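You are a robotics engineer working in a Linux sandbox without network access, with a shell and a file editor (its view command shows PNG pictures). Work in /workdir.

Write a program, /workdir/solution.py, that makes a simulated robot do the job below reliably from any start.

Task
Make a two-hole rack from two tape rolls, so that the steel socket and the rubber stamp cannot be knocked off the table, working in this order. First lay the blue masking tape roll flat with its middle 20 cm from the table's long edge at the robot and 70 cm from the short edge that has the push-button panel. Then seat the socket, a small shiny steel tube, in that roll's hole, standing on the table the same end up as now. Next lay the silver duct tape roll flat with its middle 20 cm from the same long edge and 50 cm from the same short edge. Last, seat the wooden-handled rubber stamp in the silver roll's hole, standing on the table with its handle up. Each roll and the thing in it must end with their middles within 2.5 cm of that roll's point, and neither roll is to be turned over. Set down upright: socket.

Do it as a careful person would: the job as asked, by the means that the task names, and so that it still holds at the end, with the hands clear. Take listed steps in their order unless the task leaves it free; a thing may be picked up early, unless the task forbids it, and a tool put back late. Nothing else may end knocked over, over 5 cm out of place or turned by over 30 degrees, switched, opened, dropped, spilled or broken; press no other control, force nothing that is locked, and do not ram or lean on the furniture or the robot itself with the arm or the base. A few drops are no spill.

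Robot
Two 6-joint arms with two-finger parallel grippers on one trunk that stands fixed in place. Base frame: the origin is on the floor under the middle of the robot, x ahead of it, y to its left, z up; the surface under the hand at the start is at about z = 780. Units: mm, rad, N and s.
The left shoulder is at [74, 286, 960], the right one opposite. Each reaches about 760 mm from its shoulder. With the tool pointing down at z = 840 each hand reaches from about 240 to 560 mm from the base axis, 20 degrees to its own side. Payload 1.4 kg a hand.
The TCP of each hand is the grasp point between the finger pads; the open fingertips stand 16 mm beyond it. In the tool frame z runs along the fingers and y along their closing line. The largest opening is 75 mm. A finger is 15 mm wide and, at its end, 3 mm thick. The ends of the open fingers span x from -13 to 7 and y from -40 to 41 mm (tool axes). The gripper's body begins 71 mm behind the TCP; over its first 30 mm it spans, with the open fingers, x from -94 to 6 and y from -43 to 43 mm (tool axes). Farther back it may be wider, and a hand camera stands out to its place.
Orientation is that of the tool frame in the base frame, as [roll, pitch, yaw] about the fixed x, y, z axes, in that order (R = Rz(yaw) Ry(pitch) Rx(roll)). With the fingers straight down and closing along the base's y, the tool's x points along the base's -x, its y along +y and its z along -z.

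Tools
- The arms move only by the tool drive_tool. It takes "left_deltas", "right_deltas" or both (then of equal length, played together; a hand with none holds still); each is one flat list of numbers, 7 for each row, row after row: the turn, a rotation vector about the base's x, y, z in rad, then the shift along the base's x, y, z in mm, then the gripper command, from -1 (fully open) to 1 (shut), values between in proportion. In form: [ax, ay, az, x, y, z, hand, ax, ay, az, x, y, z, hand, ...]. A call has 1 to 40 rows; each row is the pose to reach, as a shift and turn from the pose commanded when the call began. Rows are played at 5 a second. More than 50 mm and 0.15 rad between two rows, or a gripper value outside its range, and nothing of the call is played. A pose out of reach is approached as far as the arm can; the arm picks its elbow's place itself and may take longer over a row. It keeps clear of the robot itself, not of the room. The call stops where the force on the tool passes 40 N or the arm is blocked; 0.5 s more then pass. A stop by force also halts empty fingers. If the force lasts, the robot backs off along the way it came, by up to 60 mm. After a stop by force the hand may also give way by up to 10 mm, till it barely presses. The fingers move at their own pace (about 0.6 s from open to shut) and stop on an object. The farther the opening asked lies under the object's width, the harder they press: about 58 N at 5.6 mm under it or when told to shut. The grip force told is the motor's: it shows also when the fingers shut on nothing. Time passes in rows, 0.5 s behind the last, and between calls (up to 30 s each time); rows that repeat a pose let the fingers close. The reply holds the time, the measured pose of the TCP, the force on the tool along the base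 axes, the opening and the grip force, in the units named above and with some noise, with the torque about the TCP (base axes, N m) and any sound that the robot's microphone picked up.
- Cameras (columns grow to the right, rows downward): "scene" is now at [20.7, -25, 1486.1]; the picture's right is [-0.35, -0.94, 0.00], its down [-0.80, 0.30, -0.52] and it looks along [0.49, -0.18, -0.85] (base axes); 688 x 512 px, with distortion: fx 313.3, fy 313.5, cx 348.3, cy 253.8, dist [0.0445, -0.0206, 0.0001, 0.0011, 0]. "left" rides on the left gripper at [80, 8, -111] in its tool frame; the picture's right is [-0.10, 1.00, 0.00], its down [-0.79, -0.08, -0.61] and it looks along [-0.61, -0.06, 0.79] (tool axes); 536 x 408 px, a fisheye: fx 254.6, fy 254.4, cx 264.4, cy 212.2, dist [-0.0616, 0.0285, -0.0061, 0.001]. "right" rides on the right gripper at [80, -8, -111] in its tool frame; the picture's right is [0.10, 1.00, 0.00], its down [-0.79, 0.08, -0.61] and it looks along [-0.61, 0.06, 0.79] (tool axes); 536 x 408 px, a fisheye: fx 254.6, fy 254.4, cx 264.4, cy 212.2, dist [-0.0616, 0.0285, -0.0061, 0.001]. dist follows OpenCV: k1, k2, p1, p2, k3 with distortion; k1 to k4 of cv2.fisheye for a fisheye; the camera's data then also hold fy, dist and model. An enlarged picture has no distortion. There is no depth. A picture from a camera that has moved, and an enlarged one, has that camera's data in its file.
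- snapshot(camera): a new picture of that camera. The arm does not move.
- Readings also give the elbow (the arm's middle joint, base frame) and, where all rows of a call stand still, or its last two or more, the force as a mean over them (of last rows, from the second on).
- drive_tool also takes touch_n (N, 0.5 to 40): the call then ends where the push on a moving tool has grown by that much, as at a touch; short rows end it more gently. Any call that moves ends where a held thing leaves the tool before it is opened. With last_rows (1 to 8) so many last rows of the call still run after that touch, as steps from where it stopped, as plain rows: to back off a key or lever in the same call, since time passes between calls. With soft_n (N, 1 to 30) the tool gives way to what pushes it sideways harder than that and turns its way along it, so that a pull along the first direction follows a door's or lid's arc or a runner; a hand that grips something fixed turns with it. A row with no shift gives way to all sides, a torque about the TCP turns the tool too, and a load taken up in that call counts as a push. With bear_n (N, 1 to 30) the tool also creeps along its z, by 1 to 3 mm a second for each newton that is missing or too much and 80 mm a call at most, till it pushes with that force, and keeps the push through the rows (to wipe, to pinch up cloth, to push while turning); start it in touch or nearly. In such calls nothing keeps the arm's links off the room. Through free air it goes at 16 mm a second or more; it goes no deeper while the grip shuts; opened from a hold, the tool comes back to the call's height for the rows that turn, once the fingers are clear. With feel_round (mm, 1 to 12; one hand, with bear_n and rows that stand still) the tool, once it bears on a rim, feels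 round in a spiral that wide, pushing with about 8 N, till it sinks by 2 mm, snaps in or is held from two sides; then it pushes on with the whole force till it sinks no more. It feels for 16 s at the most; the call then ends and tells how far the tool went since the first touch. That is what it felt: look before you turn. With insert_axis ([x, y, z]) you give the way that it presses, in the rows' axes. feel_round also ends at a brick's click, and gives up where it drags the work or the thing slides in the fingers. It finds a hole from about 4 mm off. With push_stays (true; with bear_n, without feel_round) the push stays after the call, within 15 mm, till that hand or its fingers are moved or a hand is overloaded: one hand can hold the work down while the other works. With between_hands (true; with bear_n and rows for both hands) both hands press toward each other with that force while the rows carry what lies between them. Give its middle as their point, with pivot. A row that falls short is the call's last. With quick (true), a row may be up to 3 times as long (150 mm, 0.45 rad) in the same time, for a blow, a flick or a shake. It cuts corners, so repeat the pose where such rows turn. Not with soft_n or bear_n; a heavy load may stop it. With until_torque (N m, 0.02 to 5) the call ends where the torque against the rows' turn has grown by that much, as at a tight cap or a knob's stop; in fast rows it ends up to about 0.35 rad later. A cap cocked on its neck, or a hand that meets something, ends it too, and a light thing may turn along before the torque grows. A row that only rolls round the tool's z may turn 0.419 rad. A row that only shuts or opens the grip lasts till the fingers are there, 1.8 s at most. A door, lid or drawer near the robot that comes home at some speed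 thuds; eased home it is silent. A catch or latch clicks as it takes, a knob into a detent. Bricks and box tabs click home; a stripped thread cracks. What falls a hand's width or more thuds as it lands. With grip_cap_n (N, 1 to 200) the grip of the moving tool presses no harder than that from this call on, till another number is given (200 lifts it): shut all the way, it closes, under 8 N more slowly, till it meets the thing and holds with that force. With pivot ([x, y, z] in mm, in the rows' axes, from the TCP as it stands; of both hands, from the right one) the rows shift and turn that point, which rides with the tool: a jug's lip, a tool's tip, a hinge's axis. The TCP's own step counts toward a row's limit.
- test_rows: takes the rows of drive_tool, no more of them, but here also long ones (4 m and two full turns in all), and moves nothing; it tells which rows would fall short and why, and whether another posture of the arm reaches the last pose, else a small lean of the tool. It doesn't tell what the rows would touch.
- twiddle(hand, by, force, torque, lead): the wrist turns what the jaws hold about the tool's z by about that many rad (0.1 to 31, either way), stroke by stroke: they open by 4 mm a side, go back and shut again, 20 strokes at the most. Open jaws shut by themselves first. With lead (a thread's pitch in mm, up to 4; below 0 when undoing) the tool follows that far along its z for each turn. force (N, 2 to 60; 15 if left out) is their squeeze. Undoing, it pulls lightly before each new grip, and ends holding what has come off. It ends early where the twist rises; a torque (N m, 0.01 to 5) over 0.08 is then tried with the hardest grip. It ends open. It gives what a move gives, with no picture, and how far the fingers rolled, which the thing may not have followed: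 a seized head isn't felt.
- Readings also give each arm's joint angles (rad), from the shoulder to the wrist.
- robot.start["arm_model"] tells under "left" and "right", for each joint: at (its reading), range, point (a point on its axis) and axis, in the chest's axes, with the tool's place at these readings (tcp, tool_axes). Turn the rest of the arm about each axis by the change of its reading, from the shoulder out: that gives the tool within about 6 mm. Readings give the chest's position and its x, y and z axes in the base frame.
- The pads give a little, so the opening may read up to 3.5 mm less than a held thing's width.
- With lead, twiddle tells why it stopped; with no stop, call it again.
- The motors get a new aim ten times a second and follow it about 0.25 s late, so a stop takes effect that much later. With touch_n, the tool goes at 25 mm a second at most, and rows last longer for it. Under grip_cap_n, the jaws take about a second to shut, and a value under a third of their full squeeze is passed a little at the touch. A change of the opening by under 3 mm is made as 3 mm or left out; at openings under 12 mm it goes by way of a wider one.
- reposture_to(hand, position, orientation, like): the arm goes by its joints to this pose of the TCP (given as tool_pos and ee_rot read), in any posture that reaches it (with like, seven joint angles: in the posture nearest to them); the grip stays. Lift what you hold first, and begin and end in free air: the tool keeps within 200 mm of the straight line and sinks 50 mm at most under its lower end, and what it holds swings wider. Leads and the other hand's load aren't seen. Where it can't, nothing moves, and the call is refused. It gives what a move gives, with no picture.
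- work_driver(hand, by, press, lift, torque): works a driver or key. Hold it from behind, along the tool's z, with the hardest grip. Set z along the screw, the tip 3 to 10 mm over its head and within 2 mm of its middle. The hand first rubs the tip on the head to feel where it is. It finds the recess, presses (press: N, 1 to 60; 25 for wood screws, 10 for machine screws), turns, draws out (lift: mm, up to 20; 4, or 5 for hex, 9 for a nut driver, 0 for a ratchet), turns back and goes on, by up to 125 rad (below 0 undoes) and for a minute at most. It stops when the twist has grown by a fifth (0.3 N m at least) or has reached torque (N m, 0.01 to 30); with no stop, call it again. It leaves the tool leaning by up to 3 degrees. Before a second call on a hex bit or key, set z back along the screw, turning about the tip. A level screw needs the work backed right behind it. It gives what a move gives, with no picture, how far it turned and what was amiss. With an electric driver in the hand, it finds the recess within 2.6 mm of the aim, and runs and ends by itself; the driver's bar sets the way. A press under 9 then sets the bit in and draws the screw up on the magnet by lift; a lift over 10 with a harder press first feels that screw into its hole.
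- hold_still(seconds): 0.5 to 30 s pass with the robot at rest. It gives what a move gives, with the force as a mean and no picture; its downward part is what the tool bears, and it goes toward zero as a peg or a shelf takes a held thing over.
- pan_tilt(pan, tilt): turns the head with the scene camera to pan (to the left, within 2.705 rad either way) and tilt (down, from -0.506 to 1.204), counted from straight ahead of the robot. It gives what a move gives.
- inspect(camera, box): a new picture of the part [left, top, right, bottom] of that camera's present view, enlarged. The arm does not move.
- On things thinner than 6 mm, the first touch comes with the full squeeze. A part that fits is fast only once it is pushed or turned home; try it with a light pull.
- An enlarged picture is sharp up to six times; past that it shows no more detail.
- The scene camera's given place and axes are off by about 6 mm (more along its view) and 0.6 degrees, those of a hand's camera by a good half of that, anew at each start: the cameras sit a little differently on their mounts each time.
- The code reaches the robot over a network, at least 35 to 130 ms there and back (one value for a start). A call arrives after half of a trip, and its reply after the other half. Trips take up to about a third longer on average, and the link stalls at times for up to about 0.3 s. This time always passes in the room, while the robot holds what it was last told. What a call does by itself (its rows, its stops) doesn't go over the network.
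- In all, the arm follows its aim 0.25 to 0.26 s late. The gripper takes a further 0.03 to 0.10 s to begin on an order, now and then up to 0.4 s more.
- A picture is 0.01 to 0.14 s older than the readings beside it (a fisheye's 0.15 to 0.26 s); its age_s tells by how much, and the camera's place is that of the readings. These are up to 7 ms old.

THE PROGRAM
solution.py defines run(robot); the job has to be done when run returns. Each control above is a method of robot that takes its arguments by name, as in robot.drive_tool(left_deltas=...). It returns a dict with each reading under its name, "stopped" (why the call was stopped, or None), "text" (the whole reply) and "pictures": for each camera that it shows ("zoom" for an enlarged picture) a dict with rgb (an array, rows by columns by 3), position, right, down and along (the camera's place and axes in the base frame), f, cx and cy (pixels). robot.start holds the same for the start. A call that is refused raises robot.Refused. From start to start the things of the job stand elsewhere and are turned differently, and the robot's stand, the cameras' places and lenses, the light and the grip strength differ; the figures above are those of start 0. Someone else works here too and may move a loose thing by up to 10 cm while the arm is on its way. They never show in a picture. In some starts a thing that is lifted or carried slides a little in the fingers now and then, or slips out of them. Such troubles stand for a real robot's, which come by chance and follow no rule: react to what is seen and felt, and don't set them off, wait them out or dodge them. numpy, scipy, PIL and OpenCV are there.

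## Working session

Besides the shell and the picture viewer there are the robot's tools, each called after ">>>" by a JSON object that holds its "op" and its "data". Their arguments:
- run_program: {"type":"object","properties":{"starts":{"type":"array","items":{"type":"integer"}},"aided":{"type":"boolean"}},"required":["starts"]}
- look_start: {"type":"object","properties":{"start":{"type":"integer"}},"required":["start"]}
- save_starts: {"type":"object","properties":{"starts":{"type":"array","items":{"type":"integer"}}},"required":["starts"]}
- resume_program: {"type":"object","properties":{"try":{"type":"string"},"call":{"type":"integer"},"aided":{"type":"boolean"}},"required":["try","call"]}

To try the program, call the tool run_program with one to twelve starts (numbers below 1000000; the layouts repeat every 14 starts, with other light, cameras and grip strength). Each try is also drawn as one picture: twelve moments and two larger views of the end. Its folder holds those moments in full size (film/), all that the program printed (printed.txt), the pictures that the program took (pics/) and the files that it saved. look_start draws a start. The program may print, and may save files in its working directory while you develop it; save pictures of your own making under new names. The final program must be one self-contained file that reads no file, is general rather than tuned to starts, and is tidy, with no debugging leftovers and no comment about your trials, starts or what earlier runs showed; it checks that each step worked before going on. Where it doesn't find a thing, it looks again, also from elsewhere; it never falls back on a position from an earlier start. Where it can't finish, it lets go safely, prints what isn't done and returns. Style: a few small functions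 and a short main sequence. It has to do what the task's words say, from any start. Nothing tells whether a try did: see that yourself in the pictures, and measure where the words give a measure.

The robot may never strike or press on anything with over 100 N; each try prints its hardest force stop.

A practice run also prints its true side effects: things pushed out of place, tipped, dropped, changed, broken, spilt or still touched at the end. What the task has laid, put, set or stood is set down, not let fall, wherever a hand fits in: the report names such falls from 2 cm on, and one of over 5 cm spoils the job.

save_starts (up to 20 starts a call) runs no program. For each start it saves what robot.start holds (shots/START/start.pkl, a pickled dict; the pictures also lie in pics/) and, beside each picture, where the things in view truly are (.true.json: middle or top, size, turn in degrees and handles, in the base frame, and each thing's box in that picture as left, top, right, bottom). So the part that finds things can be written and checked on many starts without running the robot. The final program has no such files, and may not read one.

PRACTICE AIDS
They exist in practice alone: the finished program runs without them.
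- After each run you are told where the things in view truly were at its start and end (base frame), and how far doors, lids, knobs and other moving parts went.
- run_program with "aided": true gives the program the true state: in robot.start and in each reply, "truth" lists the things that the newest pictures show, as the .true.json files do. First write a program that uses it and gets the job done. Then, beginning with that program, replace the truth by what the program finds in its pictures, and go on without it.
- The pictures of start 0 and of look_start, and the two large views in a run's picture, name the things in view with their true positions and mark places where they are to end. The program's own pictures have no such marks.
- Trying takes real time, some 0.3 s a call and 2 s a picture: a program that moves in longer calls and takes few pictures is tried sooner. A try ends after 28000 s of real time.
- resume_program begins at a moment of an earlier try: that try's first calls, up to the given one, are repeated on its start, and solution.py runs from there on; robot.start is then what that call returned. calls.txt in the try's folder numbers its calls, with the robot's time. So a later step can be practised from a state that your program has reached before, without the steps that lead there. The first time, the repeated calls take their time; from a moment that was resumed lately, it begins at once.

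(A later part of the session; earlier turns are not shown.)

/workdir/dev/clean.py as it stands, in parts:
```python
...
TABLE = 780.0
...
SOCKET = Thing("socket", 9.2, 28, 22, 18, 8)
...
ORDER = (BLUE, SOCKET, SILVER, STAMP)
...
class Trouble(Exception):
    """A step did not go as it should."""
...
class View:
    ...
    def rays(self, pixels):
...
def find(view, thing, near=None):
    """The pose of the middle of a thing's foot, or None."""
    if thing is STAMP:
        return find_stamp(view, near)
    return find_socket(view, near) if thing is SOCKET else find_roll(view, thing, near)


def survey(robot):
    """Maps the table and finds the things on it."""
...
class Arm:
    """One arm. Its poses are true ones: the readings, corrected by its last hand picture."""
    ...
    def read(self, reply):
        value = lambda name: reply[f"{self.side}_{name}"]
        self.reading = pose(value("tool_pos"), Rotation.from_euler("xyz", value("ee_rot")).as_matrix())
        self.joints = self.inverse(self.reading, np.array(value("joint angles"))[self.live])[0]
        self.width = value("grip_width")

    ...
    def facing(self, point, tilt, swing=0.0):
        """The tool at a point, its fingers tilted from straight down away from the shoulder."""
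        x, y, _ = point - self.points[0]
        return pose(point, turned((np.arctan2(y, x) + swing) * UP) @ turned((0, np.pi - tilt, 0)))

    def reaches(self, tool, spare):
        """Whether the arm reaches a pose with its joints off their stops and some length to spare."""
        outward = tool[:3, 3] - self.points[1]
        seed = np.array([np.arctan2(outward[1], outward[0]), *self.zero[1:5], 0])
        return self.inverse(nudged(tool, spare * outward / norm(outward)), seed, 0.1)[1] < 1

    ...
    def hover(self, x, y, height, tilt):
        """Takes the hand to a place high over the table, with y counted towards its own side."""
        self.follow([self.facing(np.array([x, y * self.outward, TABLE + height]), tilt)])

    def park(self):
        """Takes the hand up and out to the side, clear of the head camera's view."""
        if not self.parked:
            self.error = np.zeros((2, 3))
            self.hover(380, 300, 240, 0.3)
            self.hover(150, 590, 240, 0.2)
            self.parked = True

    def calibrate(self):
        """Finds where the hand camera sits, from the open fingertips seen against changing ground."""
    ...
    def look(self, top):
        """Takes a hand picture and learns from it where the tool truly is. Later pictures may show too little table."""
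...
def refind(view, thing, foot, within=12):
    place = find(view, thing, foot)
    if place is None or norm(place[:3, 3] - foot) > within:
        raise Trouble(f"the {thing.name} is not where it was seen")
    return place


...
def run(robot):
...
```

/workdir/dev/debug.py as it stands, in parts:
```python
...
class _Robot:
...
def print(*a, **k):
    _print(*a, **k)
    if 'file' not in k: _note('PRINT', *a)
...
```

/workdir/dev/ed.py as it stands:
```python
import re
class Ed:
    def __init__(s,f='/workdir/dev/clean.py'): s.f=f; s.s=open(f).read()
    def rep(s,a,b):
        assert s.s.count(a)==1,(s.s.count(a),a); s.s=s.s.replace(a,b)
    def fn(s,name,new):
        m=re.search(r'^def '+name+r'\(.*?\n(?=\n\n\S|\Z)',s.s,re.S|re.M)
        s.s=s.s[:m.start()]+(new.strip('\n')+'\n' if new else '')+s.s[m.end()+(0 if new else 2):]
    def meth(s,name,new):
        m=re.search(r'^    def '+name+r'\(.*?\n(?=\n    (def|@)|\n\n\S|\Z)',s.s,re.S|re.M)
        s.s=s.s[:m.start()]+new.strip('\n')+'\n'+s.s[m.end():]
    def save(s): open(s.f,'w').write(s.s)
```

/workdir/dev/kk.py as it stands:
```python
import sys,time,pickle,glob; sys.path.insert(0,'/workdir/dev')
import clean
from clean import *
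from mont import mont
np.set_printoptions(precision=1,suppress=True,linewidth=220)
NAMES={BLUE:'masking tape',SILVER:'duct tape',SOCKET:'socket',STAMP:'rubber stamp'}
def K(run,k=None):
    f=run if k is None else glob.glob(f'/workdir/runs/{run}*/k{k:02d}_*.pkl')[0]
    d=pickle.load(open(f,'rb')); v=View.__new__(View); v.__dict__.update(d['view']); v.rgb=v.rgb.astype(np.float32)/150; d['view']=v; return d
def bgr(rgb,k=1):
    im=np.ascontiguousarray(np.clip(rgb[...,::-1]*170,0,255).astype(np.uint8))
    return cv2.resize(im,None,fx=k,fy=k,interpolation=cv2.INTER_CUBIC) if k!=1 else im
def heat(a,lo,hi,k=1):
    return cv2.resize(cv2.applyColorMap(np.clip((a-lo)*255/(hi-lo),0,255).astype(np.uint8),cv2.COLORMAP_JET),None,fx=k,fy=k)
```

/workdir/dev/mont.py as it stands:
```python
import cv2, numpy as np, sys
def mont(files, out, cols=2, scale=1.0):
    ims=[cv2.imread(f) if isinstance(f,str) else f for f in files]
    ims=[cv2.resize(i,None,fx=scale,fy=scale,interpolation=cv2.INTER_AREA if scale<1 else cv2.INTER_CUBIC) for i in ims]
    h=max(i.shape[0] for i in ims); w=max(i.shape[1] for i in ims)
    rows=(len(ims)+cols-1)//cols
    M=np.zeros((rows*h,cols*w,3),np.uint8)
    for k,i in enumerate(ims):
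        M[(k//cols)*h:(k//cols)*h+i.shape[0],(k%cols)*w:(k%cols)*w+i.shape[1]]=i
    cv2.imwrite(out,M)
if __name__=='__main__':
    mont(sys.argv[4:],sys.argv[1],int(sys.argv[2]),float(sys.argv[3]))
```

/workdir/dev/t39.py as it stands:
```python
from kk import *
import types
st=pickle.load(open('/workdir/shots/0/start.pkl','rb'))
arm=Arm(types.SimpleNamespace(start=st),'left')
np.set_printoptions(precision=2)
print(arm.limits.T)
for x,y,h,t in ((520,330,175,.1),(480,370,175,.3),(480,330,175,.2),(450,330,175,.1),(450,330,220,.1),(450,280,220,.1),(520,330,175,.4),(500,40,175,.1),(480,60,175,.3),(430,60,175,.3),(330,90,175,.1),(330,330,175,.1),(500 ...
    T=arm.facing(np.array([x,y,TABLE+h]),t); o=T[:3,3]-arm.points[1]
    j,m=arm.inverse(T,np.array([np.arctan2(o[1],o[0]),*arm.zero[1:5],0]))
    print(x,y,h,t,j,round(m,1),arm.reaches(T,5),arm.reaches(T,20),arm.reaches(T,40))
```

```bash
cd /workdir; cat > dev/t41.py <<'E'
from kk import *
from multiprocessing import Pool
def one(run):
    cv2.setNumThreads(1)
    d=K(glob.glob(run+'/k01_survey.pkl')[0]); P=d['places']; t=SOCKET
    views=[K(f)['view'] for f in sorted(glob.glob(run+'/k*_look.pkl'))[:10]]
    for v in views: v.rgb[v.rays(v.pixels)[...,2]>-0.6]=0
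    out=run[14:]
    for p in [find(v,t) for v in views]:
        if p is None: continue
        again=[find(v,t,p[:3,3]) for v in views+[d['view']]]
        out+='\n   %4.0f  '%norm(p[:3,3]-P[t.name][:3,3])+''.join('    .' if q is None else '%5.1f'%norm((q-p)[:3,3]) for q in again)
    return out
if __name__=='__main__':
    with Pool(2) as p:
        for s in p.map(one,sorted(glob.glob(f'/workdir/runs/{sys.argv[1]}_*'))): print(s)
E
timeout 570 python3 dev/t41.py 017
```

```text
017_start0
    484      .  0.5  4.3  8.9  9.7    .    .    .    .    .  6.8
    480      .  4.9  0.5  4.4  7.5    .    .    .    .    .  2.4
     34      .    .    .    .  0.7    .    .    .    .    . 26.2
      0      .    .    .    .    .  0.0    .    .    .  0.7  0.2
017_start1
      1      .    .  0.6  0.8    .  1.6    .    .    .  1.2  1.0
      0      .    .  0.5  0.0    .  0.9    .    .    .  0.5  0.5
      2      .    .  2.6  2.2    .  1.4    .    .    .  1.8  2.0
      1      .    .  0.8  0.5    .  0.4    .    .    .  0.0  0.8
017_start2
     34    0.0    .    .    . 18.1    .    .    .    .    .    .
    330      .  0.4  5.3  9.9 10.1    .    .    .    .    .  6.3
      1    0.4    .    .    .  0.1    .    .    .  1.1  0.6  0.6
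      1    0.5    .    .    .  0.4    .    .    .  0.6  0.3  1.0
      1    0.8    .    .    .  0.7    .    .    .  0.6  0.1  1.3
017_start30
     35      .    .    .    . 18.7    .    .    .    .    .    .
    330      .  0.5  4.0  8.9  9.6    .    .    .    .    .  6.1
    499      .  8.0  0.3    .    .    .    .    .    .    .  7.6
      1      .    .    .  0.1 17.1    .    .    .    .  1.0    .
     17      .    .    . 17.0  0.0    .    .    .    . 17.1    .
      1      .    .    .  1.0 17.1    .    .    .    .  0.0    .
017_start32
     33    0.0 17.6 16.8 33.0 32.0    .    .    . 32.8    . 32.1
     24   17.5  0.1 23.3 23.6 22.8    .    .    . 25.3 24.7 23.8
      1      . 23.0  0.1  0.6  0.8    .    .    .  1.2  1.4  0.6
      1      . 23.3  0.6  0.0  1.4    .    .    .  1.2  1.4  0.6
      1      . 22.4  1.1  1.7  0.3    .    .    .  1.9  1.9  1.4
      1      .  2.7  2.0  2.1  2.2    .    .    .  0.9  0.7  1.5
      2      .  3.0  2.2  2.4  2.4    .    .    .  1.2  0.9  1.8
017_start4
     32    0.1 18.5 16.3 31.6 31.3    .    .    .    .    . 31.6
     23   18.7 23.5 23.2 22.7 22.4    .    .    .    .    . 23.5
      0      .  1.1  0.2  0.3  0.8    .    .    .    .    .  0.4
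      1      .  1.1  0.4  0.0  0.7    .    .    .    .    .  0.7
      1      .  1.7  0.9  0.6  0.1    .    .    .    .    .  1.0
017_start5
     29      .    .  0.0  8.7 17.0    . 28.9 28.8 28.3 28.8 29.3
      1      .    .  1.4  0.2  1.6    .  1.5  1.2  1.1  1.7  1.1
     31      .    . 31.6 31.9 32.4    . 31.4 30.8 31.6 30.1 31.7
      1      .    .  1.0  1.8  1.2    .  0.4  0.8  1.4  2.1  1.2
      0      .    .  0.6  1.0  1.0    .  0.3  0.0  0.8  1.8  0.5
      0      .    .  0.4  0.9  1.7    .  1.1  0.8  0.0  2.4  0.3
017_start6
      0      .  0.1  0.8  0.1  2.3    .    .    .  1.6    .  0.2
      1      .  0.9  0.1  0.8  1.5    .    .    .  2.4    .  0.7
      0      .  0.1  0.8  0.0  2.2    .    .    .  1.6    .  0.2
      2      .  2.2  1.6  2.2  0.0    .    .    .  3.4    .  2.0
     32      .    .    . 31.3    .    .    .    . 31.1    .    .
017_start8
      0      .    .    .  0.8  0.7  0.0    .    .    .  0.3  0.2
      0      .    .    .  0.7  1.0  0.3    .    .    .  0.0  0.0
017_start9
      1    0.1    .    .    .  1.0    .    .  0.6
    262    7.3  0.4  4.9 10.0 10.0    .    .  4.8
      1    1.1    .    .    .  0.2    .    .  0.9
```

```bash
cd /workdir/dev; python3 - <<'E'
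from ed import Ed
e=Ed()
e.rep("from itertools import product","from itertools import permutations, product")
e.rep("for x in (330, 390, 450, 290):","for x in (330, 390, 290, 410):")
e.fn('search','''
def search(arms, top, thing):
    """Looks for a thing with the hand cameras from places all over the table. Two pictures have to agree on it."""
    views = []
    for arm in arms:
        for x, y in product((320, 470), (360, 230, 100)):
            arm.hover(x, y, 175, 0.25)
            views.append(arm.look(top))
        arm.park()
    for view in views:
        view.rgb[view.rays(view.pixels)[..., 2] > -0.55] = 0  # what lies far off is too blurred to tell apart
    for (_, place), (other, _) in permutations([(view, find(view, thing)) for view in views], 2):
        if place is not None:
            with suppress(Trouble):
                return refind(other, thing, place[:3, 3], within=2.5)
    raise Trouble(f"the {thing.name} is nowhere to be seen")
''')
e.save()
E
cd ..; cat >> dev/t39.py <<'E'
print()
for x,y in product((320,470),(360,230,100)): print(x,y,arm.reaches(arm.facing(np.array([x,y,TABLE+175]),.25),30))
for x in (290,330,390,410): print(x,arm.reaches(arm.facing(np.array([x,280,TABLE+220]),.1),10))
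E
python3 dev/t39.py | tail -10
cat > dev/hook_search.py <<'E'

def run(robot):
    robot = _Robot(robot)
    arms = [Arm(robot, side) for side in ("left", "right")]
    for arm in arms:
        arm.calibrate(); arm.park()
    scene = survey(robot)
    try: print(norm((search(arms, scene.top, SOCKET) - scene.places[SOCKET])[:3, 3]))
    except Trouble as t: print(t)
E
cat dev/clean.py dev/debug.py dev/hook_search.py > solution.py; python3 -c "import solution"
```

```text
320 360 True
320 230 True
320 100 True
470 360 True
470 230 True
470 100 True
290 True
330 True
390 True
410 True
```

>>> {"op": "run_program", "data": {"starts": [0,2,5,9,11,30,32], "aided": true}}

```text
start 0: the program ran to its end; ended at 124 s after 50 calls; force stops 0; side effects: none; picture: runs/018_start0/film.png
truly, at the start (base frame, mm): masking tape middle [338.0, -340.0, 792.0], turned -30.0 degrees; white table front strip top [385.0, -350.0, 780.0], turned -90.0 degrees; socket middle [293.0, -210.0, 794.0], turned -99.0 degrees; duct tape middle [346.0, 151.0, 804.0], turned 148.0 degrees; rubber stamp middle [681.0, -128.0, 819.0], turned -90.0 degrees; white box middle [610.0, -369.0, 837.0], turned -86.0 degrees; kitchen scale tare button middle [584.0, 175.0, 799.0], slid to -0.0 (shut 0.0, open 2.0)
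truly, at the end (base frame, mm): masking tape middle [338.0, -340.0, 792.0], turned -30.0 degrees; white table front strip top [385.0, -350.0, 780.0], turned -90.0 degrees; socket middle [293.0, -210.0, 794.0], turned -99.0 degrees; duct tape middle [346.0, 151.0, 804.0], turned 148.0 degrees; rubber stamp middle [681.0, -128.0, 819.0], turned -90.0 degrees
truly, parts that move: kitchen scale tare button slides from 0 (shut) to 2 (open) mm: -0 at the start, -0 to -0 on the way, -0 at the end; belt start button slides from 0 (shut) to 4 (open) mm: -0 at the start, -0 to -0 on the way, -0 at the end; belt stop button slides from 0 (shut) to 4 (open) mm: -0 at the start, -0 to -0 on the way, -0 at the end; belt reset button slides from 0 (shut) to 4 (open) mm: -0 at the start, -0 to -0 on the way, -0 at the end; belt direction switch turns from 0 (shut) to 90 (open) degrees: 0 at the start, 0 to 0 on the way, 0 at the end
0.6750562142229485

start 2: the program ran to its end; ended at 118 s after 50 calls; force stops 0; side effects: none; picture: runs/018_start2/film.png
truly, at the start (base frame, mm): masking tape middle [361.0, -100.0, 792.0], turned 110.0 degrees; white table front strip top [385.0, -300.0, 780.0], turned -90.0 degrees; socket middle [326.0, 15.0, 794.0], turned -157.0 degrees; duct tape middle [353.0, 147.0, 804.0], turned 64.0 degrees; rubber stamp middle [612.0, -8.0, 819.0], turned -90.0 degrees; white box middle [610.0, -204.0, 837.0], turned -86.0 degrees; kitchen scale middle [670.0, 280.0, 789.0], turned -90.0 degrees
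truly, at the end (base frame, mm): masking tape middle [361.0, -100.0, 792.0], turned 110.0 degrees; white table front strip top [385.0, -300.0, 780.0], turned -90.0 degrees; socket middle [326.0, 15.0, 794.0], turned -157.0 degrees; duct tape middle [353.0, 147.0, 804.0], turned 64.0 degrees; rubber stamp middle [612.0, -8.0, 819.0], turned -90.0 degrees
truly, parts that move: belt start button slides from 0 (shut) to 4 (open) mm: -0 at the start, -0 to -0 on the way, -0 at the end; kitchen scale tare button slides from 0 (shut) to 2 (open) mm: -0 at the start, -0 to -0 on the way, -0 at the end; belt stop button slides from 0 (shut) to 4 (open) mm: -0 at the start, -0 to -0 on the way, -0 at the end; belt reset button slides from 0 (shut) to 4 (open) mm: -0 at the start, -0 to -0 on the way, -0 at the end; belt direction switch turns from 0 (shut) to 90 (open) degrees: 0 at the start, 0 to 0 on the way, 0 at the end
0.8104428925167276

start 5: the program ran to its end; ended at 118 s after 50 calls; force stops 0; side effects: none; picture: runs/018_start5/film.png
truly, at the start (base frame, mm): masking tape middle [507.0, -202.0, 792.0], turned 17.0 degrees; white table front strip top [485.0, -350.0, 780.0], turned -90.0 degrees; socket middle [488.0, -62.0, 794.0], turned -61.0 degrees; duct tape middle [461.0, 192.0, 804.0], turned 130.0 degrees; rubber stamp middle [697.0, -33.0, 819.0], turned -90.0 degrees
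truly, at the end (base frame, mm): masking tape middle [507.0, -202.0, 792.0], turned 17.0 degrees; white table front strip top [485.0, -350.0, 780.0], turned -90.0 degrees; socket middle [488.0, -62.0, 794.0], turned -61.0 degrees; duct tape middle [461.0, 192.0, 804.0], turned 130.0 degrees; rubber stamp middle [697.0, -33.0, 819.0], turned -90.0 degrees
truly, parts that move: kitchen scale tare button slides from 0 (shut) to 2 (open) mm: -0 at the start, -0 to -0 on the way, -0 at the end; belt start button slides from 0 (shut) to 4 (open) mm: -0 at the start, -0 to -0 on the way, -0 at the end; belt stop button slides from 0 (shut) to 4 (open) mm: -0 at the start, -0 to -0 on the way, -0 at the end; belt reset button slides from 0 (shut) to 4 (open) mm: -0 at the start, -0 to -0 on the way, -0 at the end
1.4171057757086476

start 9: the program ran to its end; ended at 127 s after 50 calls; force stops 0; side effects: none; picture: runs/018_start9/film.png
truly, at the start (base frame, mm): masking tape middle [350.0, -243.0, 792.0], turned 114.0 degrees; white table front strip top [385.0, -250.0, 780.0], turned -90.0 degrees; socket middle [388.0, 97.0, 794.0], turned 157.0 degrees; duct tape middle [420.0, 294.0, 804.0], turned -144.0 degrees; rubber stamp middle [669.0, 48.0, 819.0], turned -90.0 degrees; white box middle [610.0, -168.0, 837.0], turned -86.0 degrees
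truly, at the end (base frame, mm): masking tape middle [350.0, -243.0, 792.0], turned 114.0 degrees; white table front strip top [385.0, -250.0, 780.0], turned -90.0 degrees; socket middle [388.0, 97.0, 794.0], turned 157.0 degrees; duct tape middle [420.0, 294.0, 804.0], turned -144.0 degrees; rubber stamp middle [669.0, 48.0, 819.0], turned -90.0 degrees
truly, parts that move: kitchen scale tare button slides from 0 (shut) to 2 (open) mm: -0 at the start, -0 to -0 on the way, -0 at the end; belt start button slides from 0 (shut) to 4 (open) mm: -0 at the start, -0 to -0 on the way, -0 at the end; belt stop button slides from 0 (shut) to 4 (open) mm: -0 at the start, -0 to -0 on the way, -0 at the end; belt reset button slides from 0 (shut) to 4 (open) mm: -0 at the start, -0 to -0 on the way, -0 at the end; belt direction switch turns from 0 (shut) to 90 (open) degrees: 0 at the start, 0 to 0 on the way, 0 at the end
1.18548071413696

start 11: the program ran to its end; ended at 122 s after 50 calls; force stops 0; side effects: none; picture: runs/018_start11/film.png
truly, at the start (base frame, mm): masking tape middle [403.0, -297.0, 792.0], turned 63.0 degrees; white table front strip top [435.0, -300.0, 780.0], turned -90.0 degrees; socket middle [399.0, 15.0, 794.0], turned -57.0 degrees; duct tape middle [359.0, 268.0, 804.0], turned -168.0 degrees; rubber stamp middle [748.0, 114.0, 819.0], turned -90.0 degrees; white box middle [660.0, -230.0, 837.0], turned -86.0 degrees
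truly, at the end (base frame, mm): masking tape middle [403.0, -297.0, 792.0], turned 63.0 degrees; white table front strip top [435.0, -300.0, 780.0], turned -90.0 degrees; socket middle [399.0, 15.0, 794.0], turned -57.0 degrees; duct tape middle [359.0, 268.0, 804.0], turned -168.0 degrees; rubber stamp middle [748.0, 114.0, 819.0], turned -90.0 degrees
truly, parts that move: kitchen scale tare button slides from 0 (shut) to 2 (open) mm: -0 at the start, -0 to -0 on the way, -0 at the end; belt start button slides from 0 (shut) to 4 (open) mm: -0 at the start, -0 to -0 on the way, -0 at the end; belt stop button slides from 0 (shut) to 4 (open) mm: -0 at the start, -0 to -0 on the way, -0 at the end; belt reset button slides from 0 (shut) to 4 (open) mm: -0 at the start, -0 to -0 on the way, -0 at the end
0.8944637046368066

start 30: the program ran to its end; ended at 122 s after 50 calls; force stops 0; side effects: none; picture: runs/018_start30/film.png
truly, at the start (base frame, mm): masking tape middle [361.0, -100.0, 792.0], turned 110.0 degrees; white table front strip top [385.0, -300.0, 780.0], turned -90.0 degrees; socket middle [326.0, 15.0, 794.0], turned -157.0 degrees; duct tape middle [353.0, 147.0, 804.0], turned 64.0 degrees; rubber stamp middle [612.0, -8.0, 819.0], turned -90.0 degrees; white box middle [610.0, -204.0, 837.0], turned -86.0 degrees; kitchen scale tare button middle [584.0, 225.0, 799.0], slid to -0.0 (shut 0.0, open 2.0); kitchen scale middle [670.0, 280.0, 789.0], turned -90.0 degrees
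truly, at the end (base frame, mm): masking tape middle [361.0, -100.0, 792.0], turned 110.0 degrees; white table front strip top [385.0, -300.0, 780.0], turned -90.0 degrees; socket middle [326.0, 15.0, 794.0], turned -157.0 degrees; duct tape middle [353.0, 147.0, 804.0], turned 64.0 degrees; rubber stamp middle [612.0, -8.0, 819.0], turned -90.0 degrees
truly, parts that move: kitchen scale tare button slides from 0 (shut) to 2 (open) mm: -0 at the start, -0 to -0 on the way, -0 at the end; belt start button slides from 0 (shut) to 4 (open) mm: -0 at the start, -0 to -0 on the way, -0 at the end; belt stop button slides from 0 (shut) to 4 (open) mm: -0 at the start, -0 to -0 on the way, -0 at the end; belt reset button slides from 0 (shut) to 4 (open) mm: -0 at the start, -0 to -0 on the way, -0 at the end; belt direction switch turns from 0 (shut) to 90 (open) degrees: 0 at the start, 0 to 0 on the way, 0 at the end
2.4364378699050464

start 32: the program ran to its end; ended at 120 s after 50 calls; force stops 0; side effects: none; picture: runs/018_start32/film.png
truly, at the start (base frame, mm): masking tape middle [458.0, -267.0, 792.0], turned 115.0 degrees; white table front strip top [485.0, -300.0, 780.0], turned -90.0 degrees; socket middle [515.0, 144.0, 794.0], turned -14.0 degrees; duct tape middle [482.0, 289.0, 804.0], turned 112.0 degrees; rubber stamp middle [681.0, 82.0, 819.0], turned -90.0 degrees
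truly, at the end (base frame, mm): masking tape middle [458.0, -267.0, 792.0], turned 115.0 degrees; white table front strip top [485.0, -300.0, 780.0], turned -90.0 degrees; socket middle [515.0, 144.0, 794.0], turned -14.0 degrees; duct tape middle [482.0, 289.0, 804.0], turned 112.0 degrees; rubber stamp middle [681.0, 82.0, 819.0], turned -90.0 degrees
truly, parts that move: kitchen scale tare button slides from 0 (shut) to 2 (open) mm: -0 at the start, -0 to -0 on the way, -0 at the end; belt start button slides from 0 (shut) to 4 (open) mm: -0 at the start, -0 to -0 on the way, -0 at the end; belt stop button slides from 0 (shut) to 4 (open) mm: -0 at the start, -0 to -0 on the way, -0 at the end
1.2035744079415658
```

```bash
cd /workdir; grep -h follow runs/018_*/notes.txt | python3 -c "
import sys,re,numpy as np
o=[np.linalg.norm([float(x) for x in re.search(r'off \[(.*?)\]',l)[1].split()]) for l in sys.stdin]; print(len(o),np.sort(o)[-5:].round(1))"
cat > dev/t42.py <<'E'
from kk import *
from multiprocessing import Pool
def one(run):
    cv2.setNumThreads(1)
    d=K(glob.glob(run+'/k01_survey.pkl')[0]); P=d['places']
    views=[K(f)['view'] for f in sorted(glob.glob(run+'/k*_look.pkl'))[:12]]
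    for v in views: v.rgb[v.rays(v.pixels)[...,2]>-0.55]=0
    out=run[14:]
    for t in ORDER:
        res=[]
        for (_,place),(other,_) in permutations([(v,find(v,t)) for v in views],2):
            if place is not None:
                with suppress(Trouble): res.append(norm((refind(other,t,place[:3,3],2.5)-P[t.name])[:3,3]))
        out+=f'  {t.name[:6]} n={len(res)} '+(f'first {res[0]:.1f} max {max(res):.1f}' if res else '')
    return out
if __name__=='__main__':
    with Pool(2) as p:
        for s in p.map(one,sorted(glob.glob(f'/workdir/runs/{sys.argv[1]}_*'))): print(s)
E
timeout 570 python3 dev/t42.py 018
```

```text
168 [5.2 5.4 5.6 6.  6.9]
018_start0  blue m n=2 first 0.2 max 0.2  socket n=4 first 0.7 max 0.7  silver n=12 first 0.5 max 1.1  rubber n=0 
018_start11  blue m n=20 first 0.4 max 0.6  socket n=35 first 0.9 max 1.6  silver n=6 first 0.2 max 0.7  rubber n=0 
018_start2  blue m n=30 first 0.6 max 1.1  socket n=42 first 0.8 max 2.4  silver n=30 first 0.3 max 1.2  rubber n=12 first 1.8 max 2.1
018_start30  blue m n=30 first 0.6 max 0.7  socket n=16 first 2.4 max 2.4  silver n=20 first 0.3 max 1.4  rubber n=2 first 3.1 max 3.1
018_start32  blue m n=20 first 0.1 max 0.5  socket n=16 first 1.2 max 1.2  silver n=30 first 0.5 max 0.9  rubber n=0 
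018_start5  blue m n=30 first 1.3 max 1.4  socket n=20 first 1.4 max 1.4  silver n=30 first 0.6 max 0.6  rubber n=0 
018_start9  blue m n=6 first 0.1 max 0.2  socket n=28 first 1.2 max 2.7  silver n=20 first 0.5 max 1.1  rubber n=0 
```

```bash
cd /workdir/dev; python3 - <<'E'
from ed import Ed
e=Ed()
e.rep('''        for x, y in product((320, 470), (360, 230, 100)):
            arm.hover(x, y, 175, 0.25)
''','''        for (x, tilt), y in product(((320, 0.1), (460, 0.3), (580, 0.55)), (280, 130)):
            arm.hover(x, y, 175, tilt)
''')
e.save()
E
cd ..; cat >> dev/t39.py <<'E'
print()
for (x,t),y in product(((320, 0.1), (460, 0.3), (580, 0.55)), (280, 130)): print(x,y,arm.reaches(arm.facing(np.array([x,y,TABLE+175]),t),30))
E
python3 dev/t39.py | tail -6; cat dev/clean.py dev/debug.py dev/hook_search.py > solution.py; python3 -c "import solution"
```

```text
320 280 True
320 130 True
460 280 True
460 130 True
580 280 True
580 130 False
```

>>> {"op": "run_program", "data": {"starts": [0,6,9,11,30,32], "aided": true}}

```text
start 0: the program ran to its end; ended at 120 s after 50 calls; force stops 0; side effects: none; picture: runs/019_start0/film.png
truly, at the start (base frame, mm): masking tape middle [338.0, -340.0, 792.0], turned -30.0 degrees; white table front strip top [385.0, -350.0, 780.0], turned -90.0 degrees; socket middle [293.0, -210.0, 794.0], turned -99.0 degrees; duct tape middle [346.0, 151.0, 804.0], turned 148.0 degrees; rubber stamp middle [681.0, -128.0, 819.0], turned -90.0 degrees; white box middle [610.0, -369.0, 837.0], turned -86.0 degrees; kitchen scale tare button middle [584.0, 175.0, 799.0], slid to -0.0 (shut 0.0, open 2.0)
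truly, at the end (base frame, mm): masking tape middle [338.0, -340.0, 792.0], turned -30.0 degrees; white table front strip top [385.0, -350.0, 780.0], turned -90.0 degrees; socket middle [293.0, -210.0, 794.0], turned -99.0 degrees; duct tape middle [346.0, 151.0, 804.0], turned 148.0 degrees; rubber stamp middle [681.0, -128.0, 819.0], turned -90.0 degrees
truly, parts that move: kitchen scale tare button slides from 0 (shut) to 2 (open) mm: -0 at the start, -0 to -0 on the way, -0 at the end; belt start button slides from 0 (shut) to 4 (open) mm: -0 at the start, -0 to -0 on the way, -0 at the end; belt stop button slides from 0 (shut) to 4 (open) mm: -0 at the start, -0 to -0 on the way, -0 at the end; belt reset button slides from 0 (shut) to 4 (open) mm: -0 at the start, -0 to -0 on the way, -0 at the end; belt direction switch turns from 0 (shut) to 90 (open) degrees: 0 at the start, 0 to 0 on the way, 0 at the end; emergency stop button slides from 0 (shut) to 6 (open) mm: 0 at the start, 0 to 0 on the way, 0 at the end
0.5549881448002046

start 6: the program ran to its end; ended at 114 s after 50 calls; force stops 0; side effects: none; picture: runs/019_start6/film.png
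truly, at the start (base frame, mm): masking tape middle [417.0, 0.0, 792.0], turned -79.0 degrees; white table front strip top [485.0, -250.0, 780.0], turned -90.0 degrees; socket middle [560.0, 140.0, 794.0], turned -127.0 degrees; duct tape middle [469.0, 311.0, 804.0], turned 65.0 degrees; rubber stamp middle [628.0, 243.0, 819.0], turned -90.0 degrees
truly, at the end (base frame, mm): masking tape middle [417.0, 0.0, 792.0], turned -79.0 degrees; white table front strip top [485.0, -250.0, 780.0], turned -90.0 degrees; socket middle [560.0, 140.0, 794.0], turned -127.0 degrees; duct tape middle [469.0, 311.0, 804.0], turned 65.0 degrees; rubber stamp middle [628.0, 243.0, 819.0], turned -90.0 degrees
truly, parts that move: kitchen scale tare button slides from 0 (shut) to 2 (open) mm: -0 at the start, -0 to -0 on the way, -0 at the end; belt start button slides from 0 (shut) to 4 (open) mm: -0 at the start, -0 to -0 on the way, -0 at the end; belt stop button slides from 0 (shut) to 4 (open) mm: -0 at the start, -0 to -0 on the way, -0 at the end; belt reset button slides from 0 (shut) to 4 (open) mm: -0 at the start, -0 to -0 on the way, -0 at the end
0.36564814165791015

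start 9: the program ran to its end; ended at 122 s after 50 calls; force stops 0; side effects: none; picture: runs/019_start9/film.png
truly, at the start (base frame, mm): masking tape middle [350.0, -243.0, 792.0], turned 114.0 degrees; white table front strip top [385.0, -250.0, 780.0], turned -90.0 degrees; socket middle [388.0, 97.0, 794.0], turned 157.0 degrees; duct tape middle [420.0, 294.0, 804.0], turned -144.0 degrees; rubber stamp middle [669.0, 48.0, 819.0], turned -90.0 degrees; white box middle [610.0, -168.0, 837.0], turned -86.0 degrees
truly, at the end (base frame, mm): masking tape middle [350.0, -243.0, 792.0], turned 114.0 degrees; white table front strip top [385.0, -250.0, 780.0], turned -90.0 degrees; socket middle [388.0, 97.0, 794.0], turned 157.0 degrees; duct tape middle [420.0, 294.0, 804.0], turned -144.0 degrees; rubber stamp middle [669.0, 48.0, 819.0], turned -90.0 degrees
truly, parts that move: kitchen scale tare button slides from 0 (shut) to 2 (open) mm: -0 at the start, -0 to -0 on the way, -0 at the end; belt start button slides from 0 (shut) to 4 (open) mm: -0 at the start, -0 to -0 on the way, -0 at the end; belt stop button slides from 0 (shut) to 4 (open) mm: -0 at the start, -0 to -0 on the way, -0 at the end; belt reset button slides from 0 (shut) to 4 (open) mm: -0 at the start, -0 to -0 on the way, -0 at the end; belt direction switch turns from 0 (shut) to 90 (open) degrees: 0 at the start, 0 to 0 on the way, 0 at the end; emergency stop button slides from 0 (shut) to 6 (open) mm: 0 at the start, 0 to 0 on the way, 0 at the end
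1.175361579526978

start 11: the program ran to its end; ended at 117 s after 50 calls; force stops 0; side effects: none; picture: runs/019_start11/film.png
truly, at the start (base frame, mm): masking tape middle [403.0, -297.0, 792.0], turned 63.0 degrees; white table front strip top [435.0, -300.0, 780.0], turned -90.0 degrees; socket middle [399.0, 15.0, 794.0], turned -57.0 degrees; duct tape middle [359.0, 268.0, 804.0], turned -168.0 degrees; rubber stamp middle [748.0, 114.0, 819.0], turned -90.0 degrees; white box middle [660.0, -230.0, 837.0], turned -86.0 degrees
truly, at the end (base frame, mm): masking tape middle [403.0, -297.0, 792.0], turned 63.0 degrees; white table front strip top [435.0, -300.0, 780.0], turned -90.0 degrees; socket middle [399.0, 15.0, 794.0], turned -57.0 degrees; duct tape middle [359.0, 268.0, 804.0], turned -168.0 degrees; rubber stamp middle [748.0, 114.0, 819.0], turned -90.0 degrees
truly, parts that move: kitchen scale tare button slides from 0 (shut) to 2 (open) mm: -0 at the start, -0 to -0 on the way, -0 at the end; belt start button slides from 0 (shut) to 4 (open) mm: -0 at the start, -0 to -0 on the way, -0 at the end; belt stop button slides from 0 (shut) to 4 (open) mm: -0 at the start, -0 to -0 on the way, -0 at the end; belt reset button slides from 0 (shut) to 4 (open) mm: -0 at the start, -0 to -0 on the way, -0 at the end; belt direction switch turns from 0 (shut) to 90 (open) degrees: 0 at the start, 0 to 0 on the way, 0 at the end
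0.5747850645292072

start 30: the program ran to its end; ended at 118 s after 50 calls; force stops 0; side effects: none; picture: runs/019_start30/film.png
truly, at the start (base frame, mm): masking tape middle [361.0, -100.0, 792.0], turned 110.0 degrees; white table front strip top [385.0, -300.0, 780.0], turned -90.0 degrees; socket middle [326.0, 15.0, 794.0], turned -157.0 degrees; duct tape middle [353.0, 147.0, 804.0], turned 64.0 degrees; rubber stamp middle [612.0, -8.0, 819.0], turned -90.0 degrees; white box middle [610.0, -204.0, 837.0], turned -86.0 degrees; kitchen scale tare button middle [584.0, 225.0, 799.0], slid to -0.0 (shut 0.0, open 2.0); kitchen scale middle [670.0, 280.0, 789.0], turned -90.0 degrees
truly, at the end (base frame, mm): masking tape middle [361.0, -100.0, 792.0], turned 110.0 degrees; white table front strip top [385.0, -300.0, 780.0], turned -90.0 degrees; socket middle [326.0, 15.0, 794.0], turned -157.0 degrees; duct tape middle [353.0, 147.0, 804.0], turned 64.0 degrees; rubber stamp middle [612.0, -8.0, 819.0], turned -90.0 degrees
truly, parts that move: kitchen scale tare button slides from 0 (shut) to 2 (open) mm: -0 at the start, -0 to -0 on the way, -0 at the end; belt start button slides from 0 (shut) to 4 (open) mm: -0 at the start, -0 to -0 on the way, -0 at the end; belt stop button slides from 0 (shut) to 4 (open) mm: -0 at the start, -0 to -0 on the way, -0 at the end; belt reset button slides from 0 (shut) to 4 (open) mm: -0 at the start, -0 to -0 on the way, -0 at the end; belt direction switch turns from 0 (shut) to 90 (open) degrees: 0 at the start, 0 to 0 on the way, 0 at the end; emergency stop button slides from 0 (shut) to 6 (open) mm: 0 at the start, 0 to 0 on the way, 0 at the end
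1.7323399813045632

start 32: the program ran to its end; ended at 117 s after 50 calls; force stops 0; side effects: none; picture: runs/019_start32/film.png
truly, at the start (base frame, mm): masking tape middle [458.0, -267.0, 792.0], turned 115.0 degrees; white table front strip top [485.0, -300.0, 780.0], turned -90.0 degrees; socket middle [515.0, 144.0, 794.0], turned -14.0 degrees; duct tape middle [482.0, 289.0, 804.0], turned 112.0 degrees; rubber stamp middle [681.0, 82.0, 819.0], turned -90.0 degrees
truly, at the end (base frame, mm): masking tape middle [458.0, -267.0, 792.0], turned 115.0 degrees; white table front strip top [485.0, -300.0, 780.0], turned -90.0 degrees; socket middle [515.0, 144.0, 794.0], turned -14.0 degrees; duct tape middle [482.0, 289.0, 804.0], turned 112.0 degrees; rubber stamp middle [681.0, 82.0, 819.0], turned -90.0 degrees
truly, parts that move: kitchen scale tare button slides from 0 (shut) to 2 (open) mm: -0 at the start, -0 to -0 on the way, -0 at the end; belt start button slides from 0 (shut) to 4 (open) mm: -0 at the start, -0 to -0 on the way, -0 at the end; belt stop button slides from 0 (shut) to 4 (open) mm: -0 at the start, -0 to -0 on the way, -0 at the end; belt reset button slides from 0 (shut) to 4 (open) mm: -0 at the start, -0 to -0 on the way, -0 at the end; belt direction switch turns from 0 (shut) to 90 (open) degrees: 0 at the start, 0 to 0 on the way, 0 at the end
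0.8169852511677755
```

```bash
cd /workdir; grep -h follow runs/019_*/notes.txt | python3 -c "
import sys,re,numpy as np
o=[np.linalg.norm([float(x) for x in re.search(r'off \[(.*?)\]',l)[1].split()]) for l in sys.stdin]; print(len(o),np.sort(o)[-5:].round(1))"; timeout 570 python3 dev/t42.py 019
```

```text
144 [5.9 6.  6.9 7.  8.9]
019_start0  blue m n=2 first 0.8 max 0.8  socket n=1 first 0.6 max 0.6  silver n=6 first 0.8 max 0.8  rubber n=2 first 1.3 max 2.1
019_start11  blue m n=6 first 0.3 max 0.3  socket n=20 first 0.6 max 1.4  silver n=6 first 0.4 max 0.9  rubber n=0 
019_start30  blue m n=20 first 0.6 max 0.9  socket n=20 first 1.7 max 1.7  silver n=6 first 0.2 max 1.3  rubber n=4 first 1.1 max 2.0
019_start32  blue m n=12 first 0.3 max 0.4  socket n=0   silver n=12 first 0.7 max 0.7  rubber n=4 first 4.5 max 4.5
019_start6  blue m n=56 first 0.4 max 1.5  socket n=12 first 0.4 max 0.9  silver n=12 first 0.5 max 0.6  rubber n=18 first 1.2 max 3.1
019_start9  blue m n=2 first 0.3 max 0.3  socket n=9 first 1.2 max 1.2  silver n=6 first 0.5 max 0.5  rubber n=6 first 0.7 max 1.4
```

```bash
cd /workdir; sed -i 's/(580, 0.55)), (280, 130))/(570, 0.55)), (280, 130))/' dev/clean.py; sed -i 's/(580, 0.55)/(570, 0.55)/' dev/t39.py; python3 dev/t39.py | tail -2; grep -H follow runs/01[1-6]_*/notes.txt | python3 -c "
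import sys,re,numpy as np
r=[]
for l in sys.stdin:
    m=re.search(r'off \[(.*?)\] \[(.*?)\]',l)
    r.append((np.linalg.norm([float(x) for x in m[1].split()]),l[5:190].replace('/notes.txt','').strip()))
r.sort(reverse=True); print(len(r)); [print(round(a),b) for a,b in r[:14]]"
```

```text
570 280 True
570 130 TrueTraceback (most recent call last):
  File "<string>", line 6, in <module>
    r.append((np.linalg.norm([float(x) for x in m[1].split()]),l[5:190].replace('/notes.txt','').strip()))
                                                ~^^^
TypeError: 'NoneType' object is not subscriptable
```

```bash
cd /workdir; grep -H "  follow .* off" runs/01[1-6]_*/notes.txt | python3 -c "
import sys,re,numpy as np
r=[]
for l in sys.stdin:
    m=re.search(r'off \[(.*?)\] \[(.*?)\]',l)
    r.append((np.linalg.norm([float(x) for x in m[1].split()]),l[5:190].replace('/notes.txt','').strip()))
r.sort(reverse=True); print(len(r)); [print(round(a),b) for a,b in r[:16]]"
```

```text
6675
35 016_start0:[94 t=192]   follow left 1 [520.  215.8 863.7] tilt 41.1 head -25 off [-24.1   5.5 -24.9] [0.8 6.3 1.4] F [4.0, -1.0, -1.2] w 64.0
32 014_start40:[131 t=220]   follow right 1 [ 537.3 -186.8  808.4] tilt 20.7 head 19 off [-19.4  -5.5 -24.7] [-1.8  4.8 -0.1] F [-0.6, 0.8, -3.7] w 18.9 true [520.0, -131.0, 797.
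26 012_start27:[121 t=219]   follow left 1 [541.1 183.6 839.6] tilt 29.4 head -8 off [ 16.8 -13.8  14.7] [-3.7 -3.3 -1.1] F [-3.2, -1.9, 16.2] w 16.8 true [552.0, 218.0, 804.0] t
26 014_start40:[296 t=463]   follow right 1 [ 544.8 -186.7  811. ] tilt 22.2 head 19 off [-12.2  -3.5 -22.3] [-0.9  3.4 -0.1] F [0.8, -1.0, -3.1] w 18.6 true [527.0, -132.0, 801.
23 014_start40:[549 t=841]   follow right 1 [ 548.5 -189.4  814.1] tilt 22.9 head 18 off [-12.2  -4.3 -19.3] [-1.4  2.7 -0.3] F [-1.0, -0.1, -3.5] w 18.2 true [531.0, -134.0, 803
23 012_start27:[122 t=221]   follow left 1 [539.4 185.3 837.3] tilt 29.3 head -7 off [ 15.1 -12.1  12.4] [-2.8 -3.5 -0.4] F [0.5, -5.2, 18.7] w 16.8 true [552.0, 219.0, 804.0] ti
22 014_start31:[156 t=248]   follow right 1 [ 692.2 -103.6  851.1] tilt 50.4 head 3 off [ -5.4  -3.  -21. ] [-0.8  2.  -0.1] F [-7.0, -2.7, -1.7] w 29.5 true [696.0, -90.0, 828.0
22 014_start40:[507 t=778]   follow right 1 [ 551.2 -184.9  813.3] tilt 23.2 head 18 off [ -8.4  -2.7 -19.8] [-0.7  2.4  0. ] F [0.9, 0.4, -3.5] w 17.6 true [534.0, -129.0, 802.0
22 013_start29:[182 t=244]   follow left 1 [504.1  78.8 825.2] tilt 22.2 head -21 off [ -9.3   4.2 -19.1] [ 1.1  2.6 -0.2] F [1.1, -0.8, -6.9] w 20.4 true [521.0, 123.0, 817.0] t
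21 014_start40:[172 t=280]   follow right 1 [ 553.1 -183.1  814. ] tilt 23.4 head 19 off [ -7.5  -3.8 -19.3] [-1.   2.2  0. ] F [-1.2, -0.1, -3.3] w 16.6 true [534.0, -128.0, 802
21 012_start27:[123 t=222]   follow left 1 [538.4 186.2 835.6] tilt 28.9 head -7 off [ 14.1 -11.2  10.7] [-2.2 -3.2 -0. ] F [-3.8, -5.5, 22.6] w 16.8 true [552.0, 219.0, 804.0] t
21 014_start31:[157 t=250]   follow right 1 [ 701.4 -100.1  892.6] tilt 54.1 head 4 off [ 3.8  0.5 20.5] [ 0.7 -1.5  0.2] F [8.3, 3.6, -2.8] w 29.5 true [706.0, -86.0, 869.0] til
21 012_start27:[119 t=215]   follow left 9 [540.5 185.6 837.6] tilt 29.4 head -9 off [ 16.2 -11.9  -5.3] [-3.8 -3.3 -2. ] F [2.5, -4.3, 7.1] w 16.8 true [552.0, 216.0, 804.0] til
20 014_start40:[463 t=713]   follow right 1 [ 549.9 -183.4  814.6] tilt 23.2 head 19 off [ -7.3  -2.1 -18.8] [-0.7  2.1 -0.1] F [-0.4, 0.3, -3.0] w 18.6 true [532.0, -129.0, 805.
19 014_start40:[34 t=54]   follow right 1 [ 424.2 -371.9  816.8] tilt 24.0 head -4 off [ -9.1   0.8 -17.1] [-0.1  1.9 -0.2] F [-1.6, -0.1, -3.2] w 18.2 true [427.0, -318.0, 805.0
19 012_start27:[147 t=272]   follow left 1 [539.4 181.7 829.3] tilt 22.7 head -8 off [ -9.2   2.7 -16.8] [0.6 2.8 0. ] F [-0.1, 1.6, -4.0] w 19.6 true [544.0, 217.0, 818.0] tilt
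```

```bash
cd /workdir/dev; python3 - <<'E'
from ed import Ed
e=Ed()
e.rep('''        reply = self.robot.drive_tool(**{f"{self.side}_deltas": [
            float(value) for shift, turn in rows for value in (*turn, *shift, self.command)]})
        self.read(reply)
''','''        deltas = [float(value) for shift, turn in rows for value in (*turn, *shift, self.command)]
        try:
            reply = self.robot.drive_tool(**{f"{self.side}_deltas": deltas})
        except self.robot.Refused as refusal:
            raise Trouble(f"a move of the {self.side} arm was refused: {refusal}") from None
        self.read(reply)
''')
e.save()
E
cd ..; cp dev/clean.py solution.py; python3 -c "import solution"; python3 -m pyflakes solution.py 2>&1 | head; awk 'length>120' solution.py; wc -l solution.py; md5sum solution.py
```

```text
python3.13: No module named pyflakes
    balls = np.array([(-3, side * (half + out), z, radius) for out, z, radius in ((3, 6, 10), (6, -30, 15), (12, -80, 22))
                      for side in (-1, 1)] + [(80, 0, -111, 20), (45, 0, -135, 25), (-55, 0, -95, 42), (0, 0, -180, 45)])
    return nudged(tool, across * side * (HOLE + thing.radius) / 2 - abs(side) * 12 * np.tan(tilt) * np.cross(across, UP))
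841 solution.py
7d44e2f041394f9a5e1bd9f91aa08187  solution.py
```

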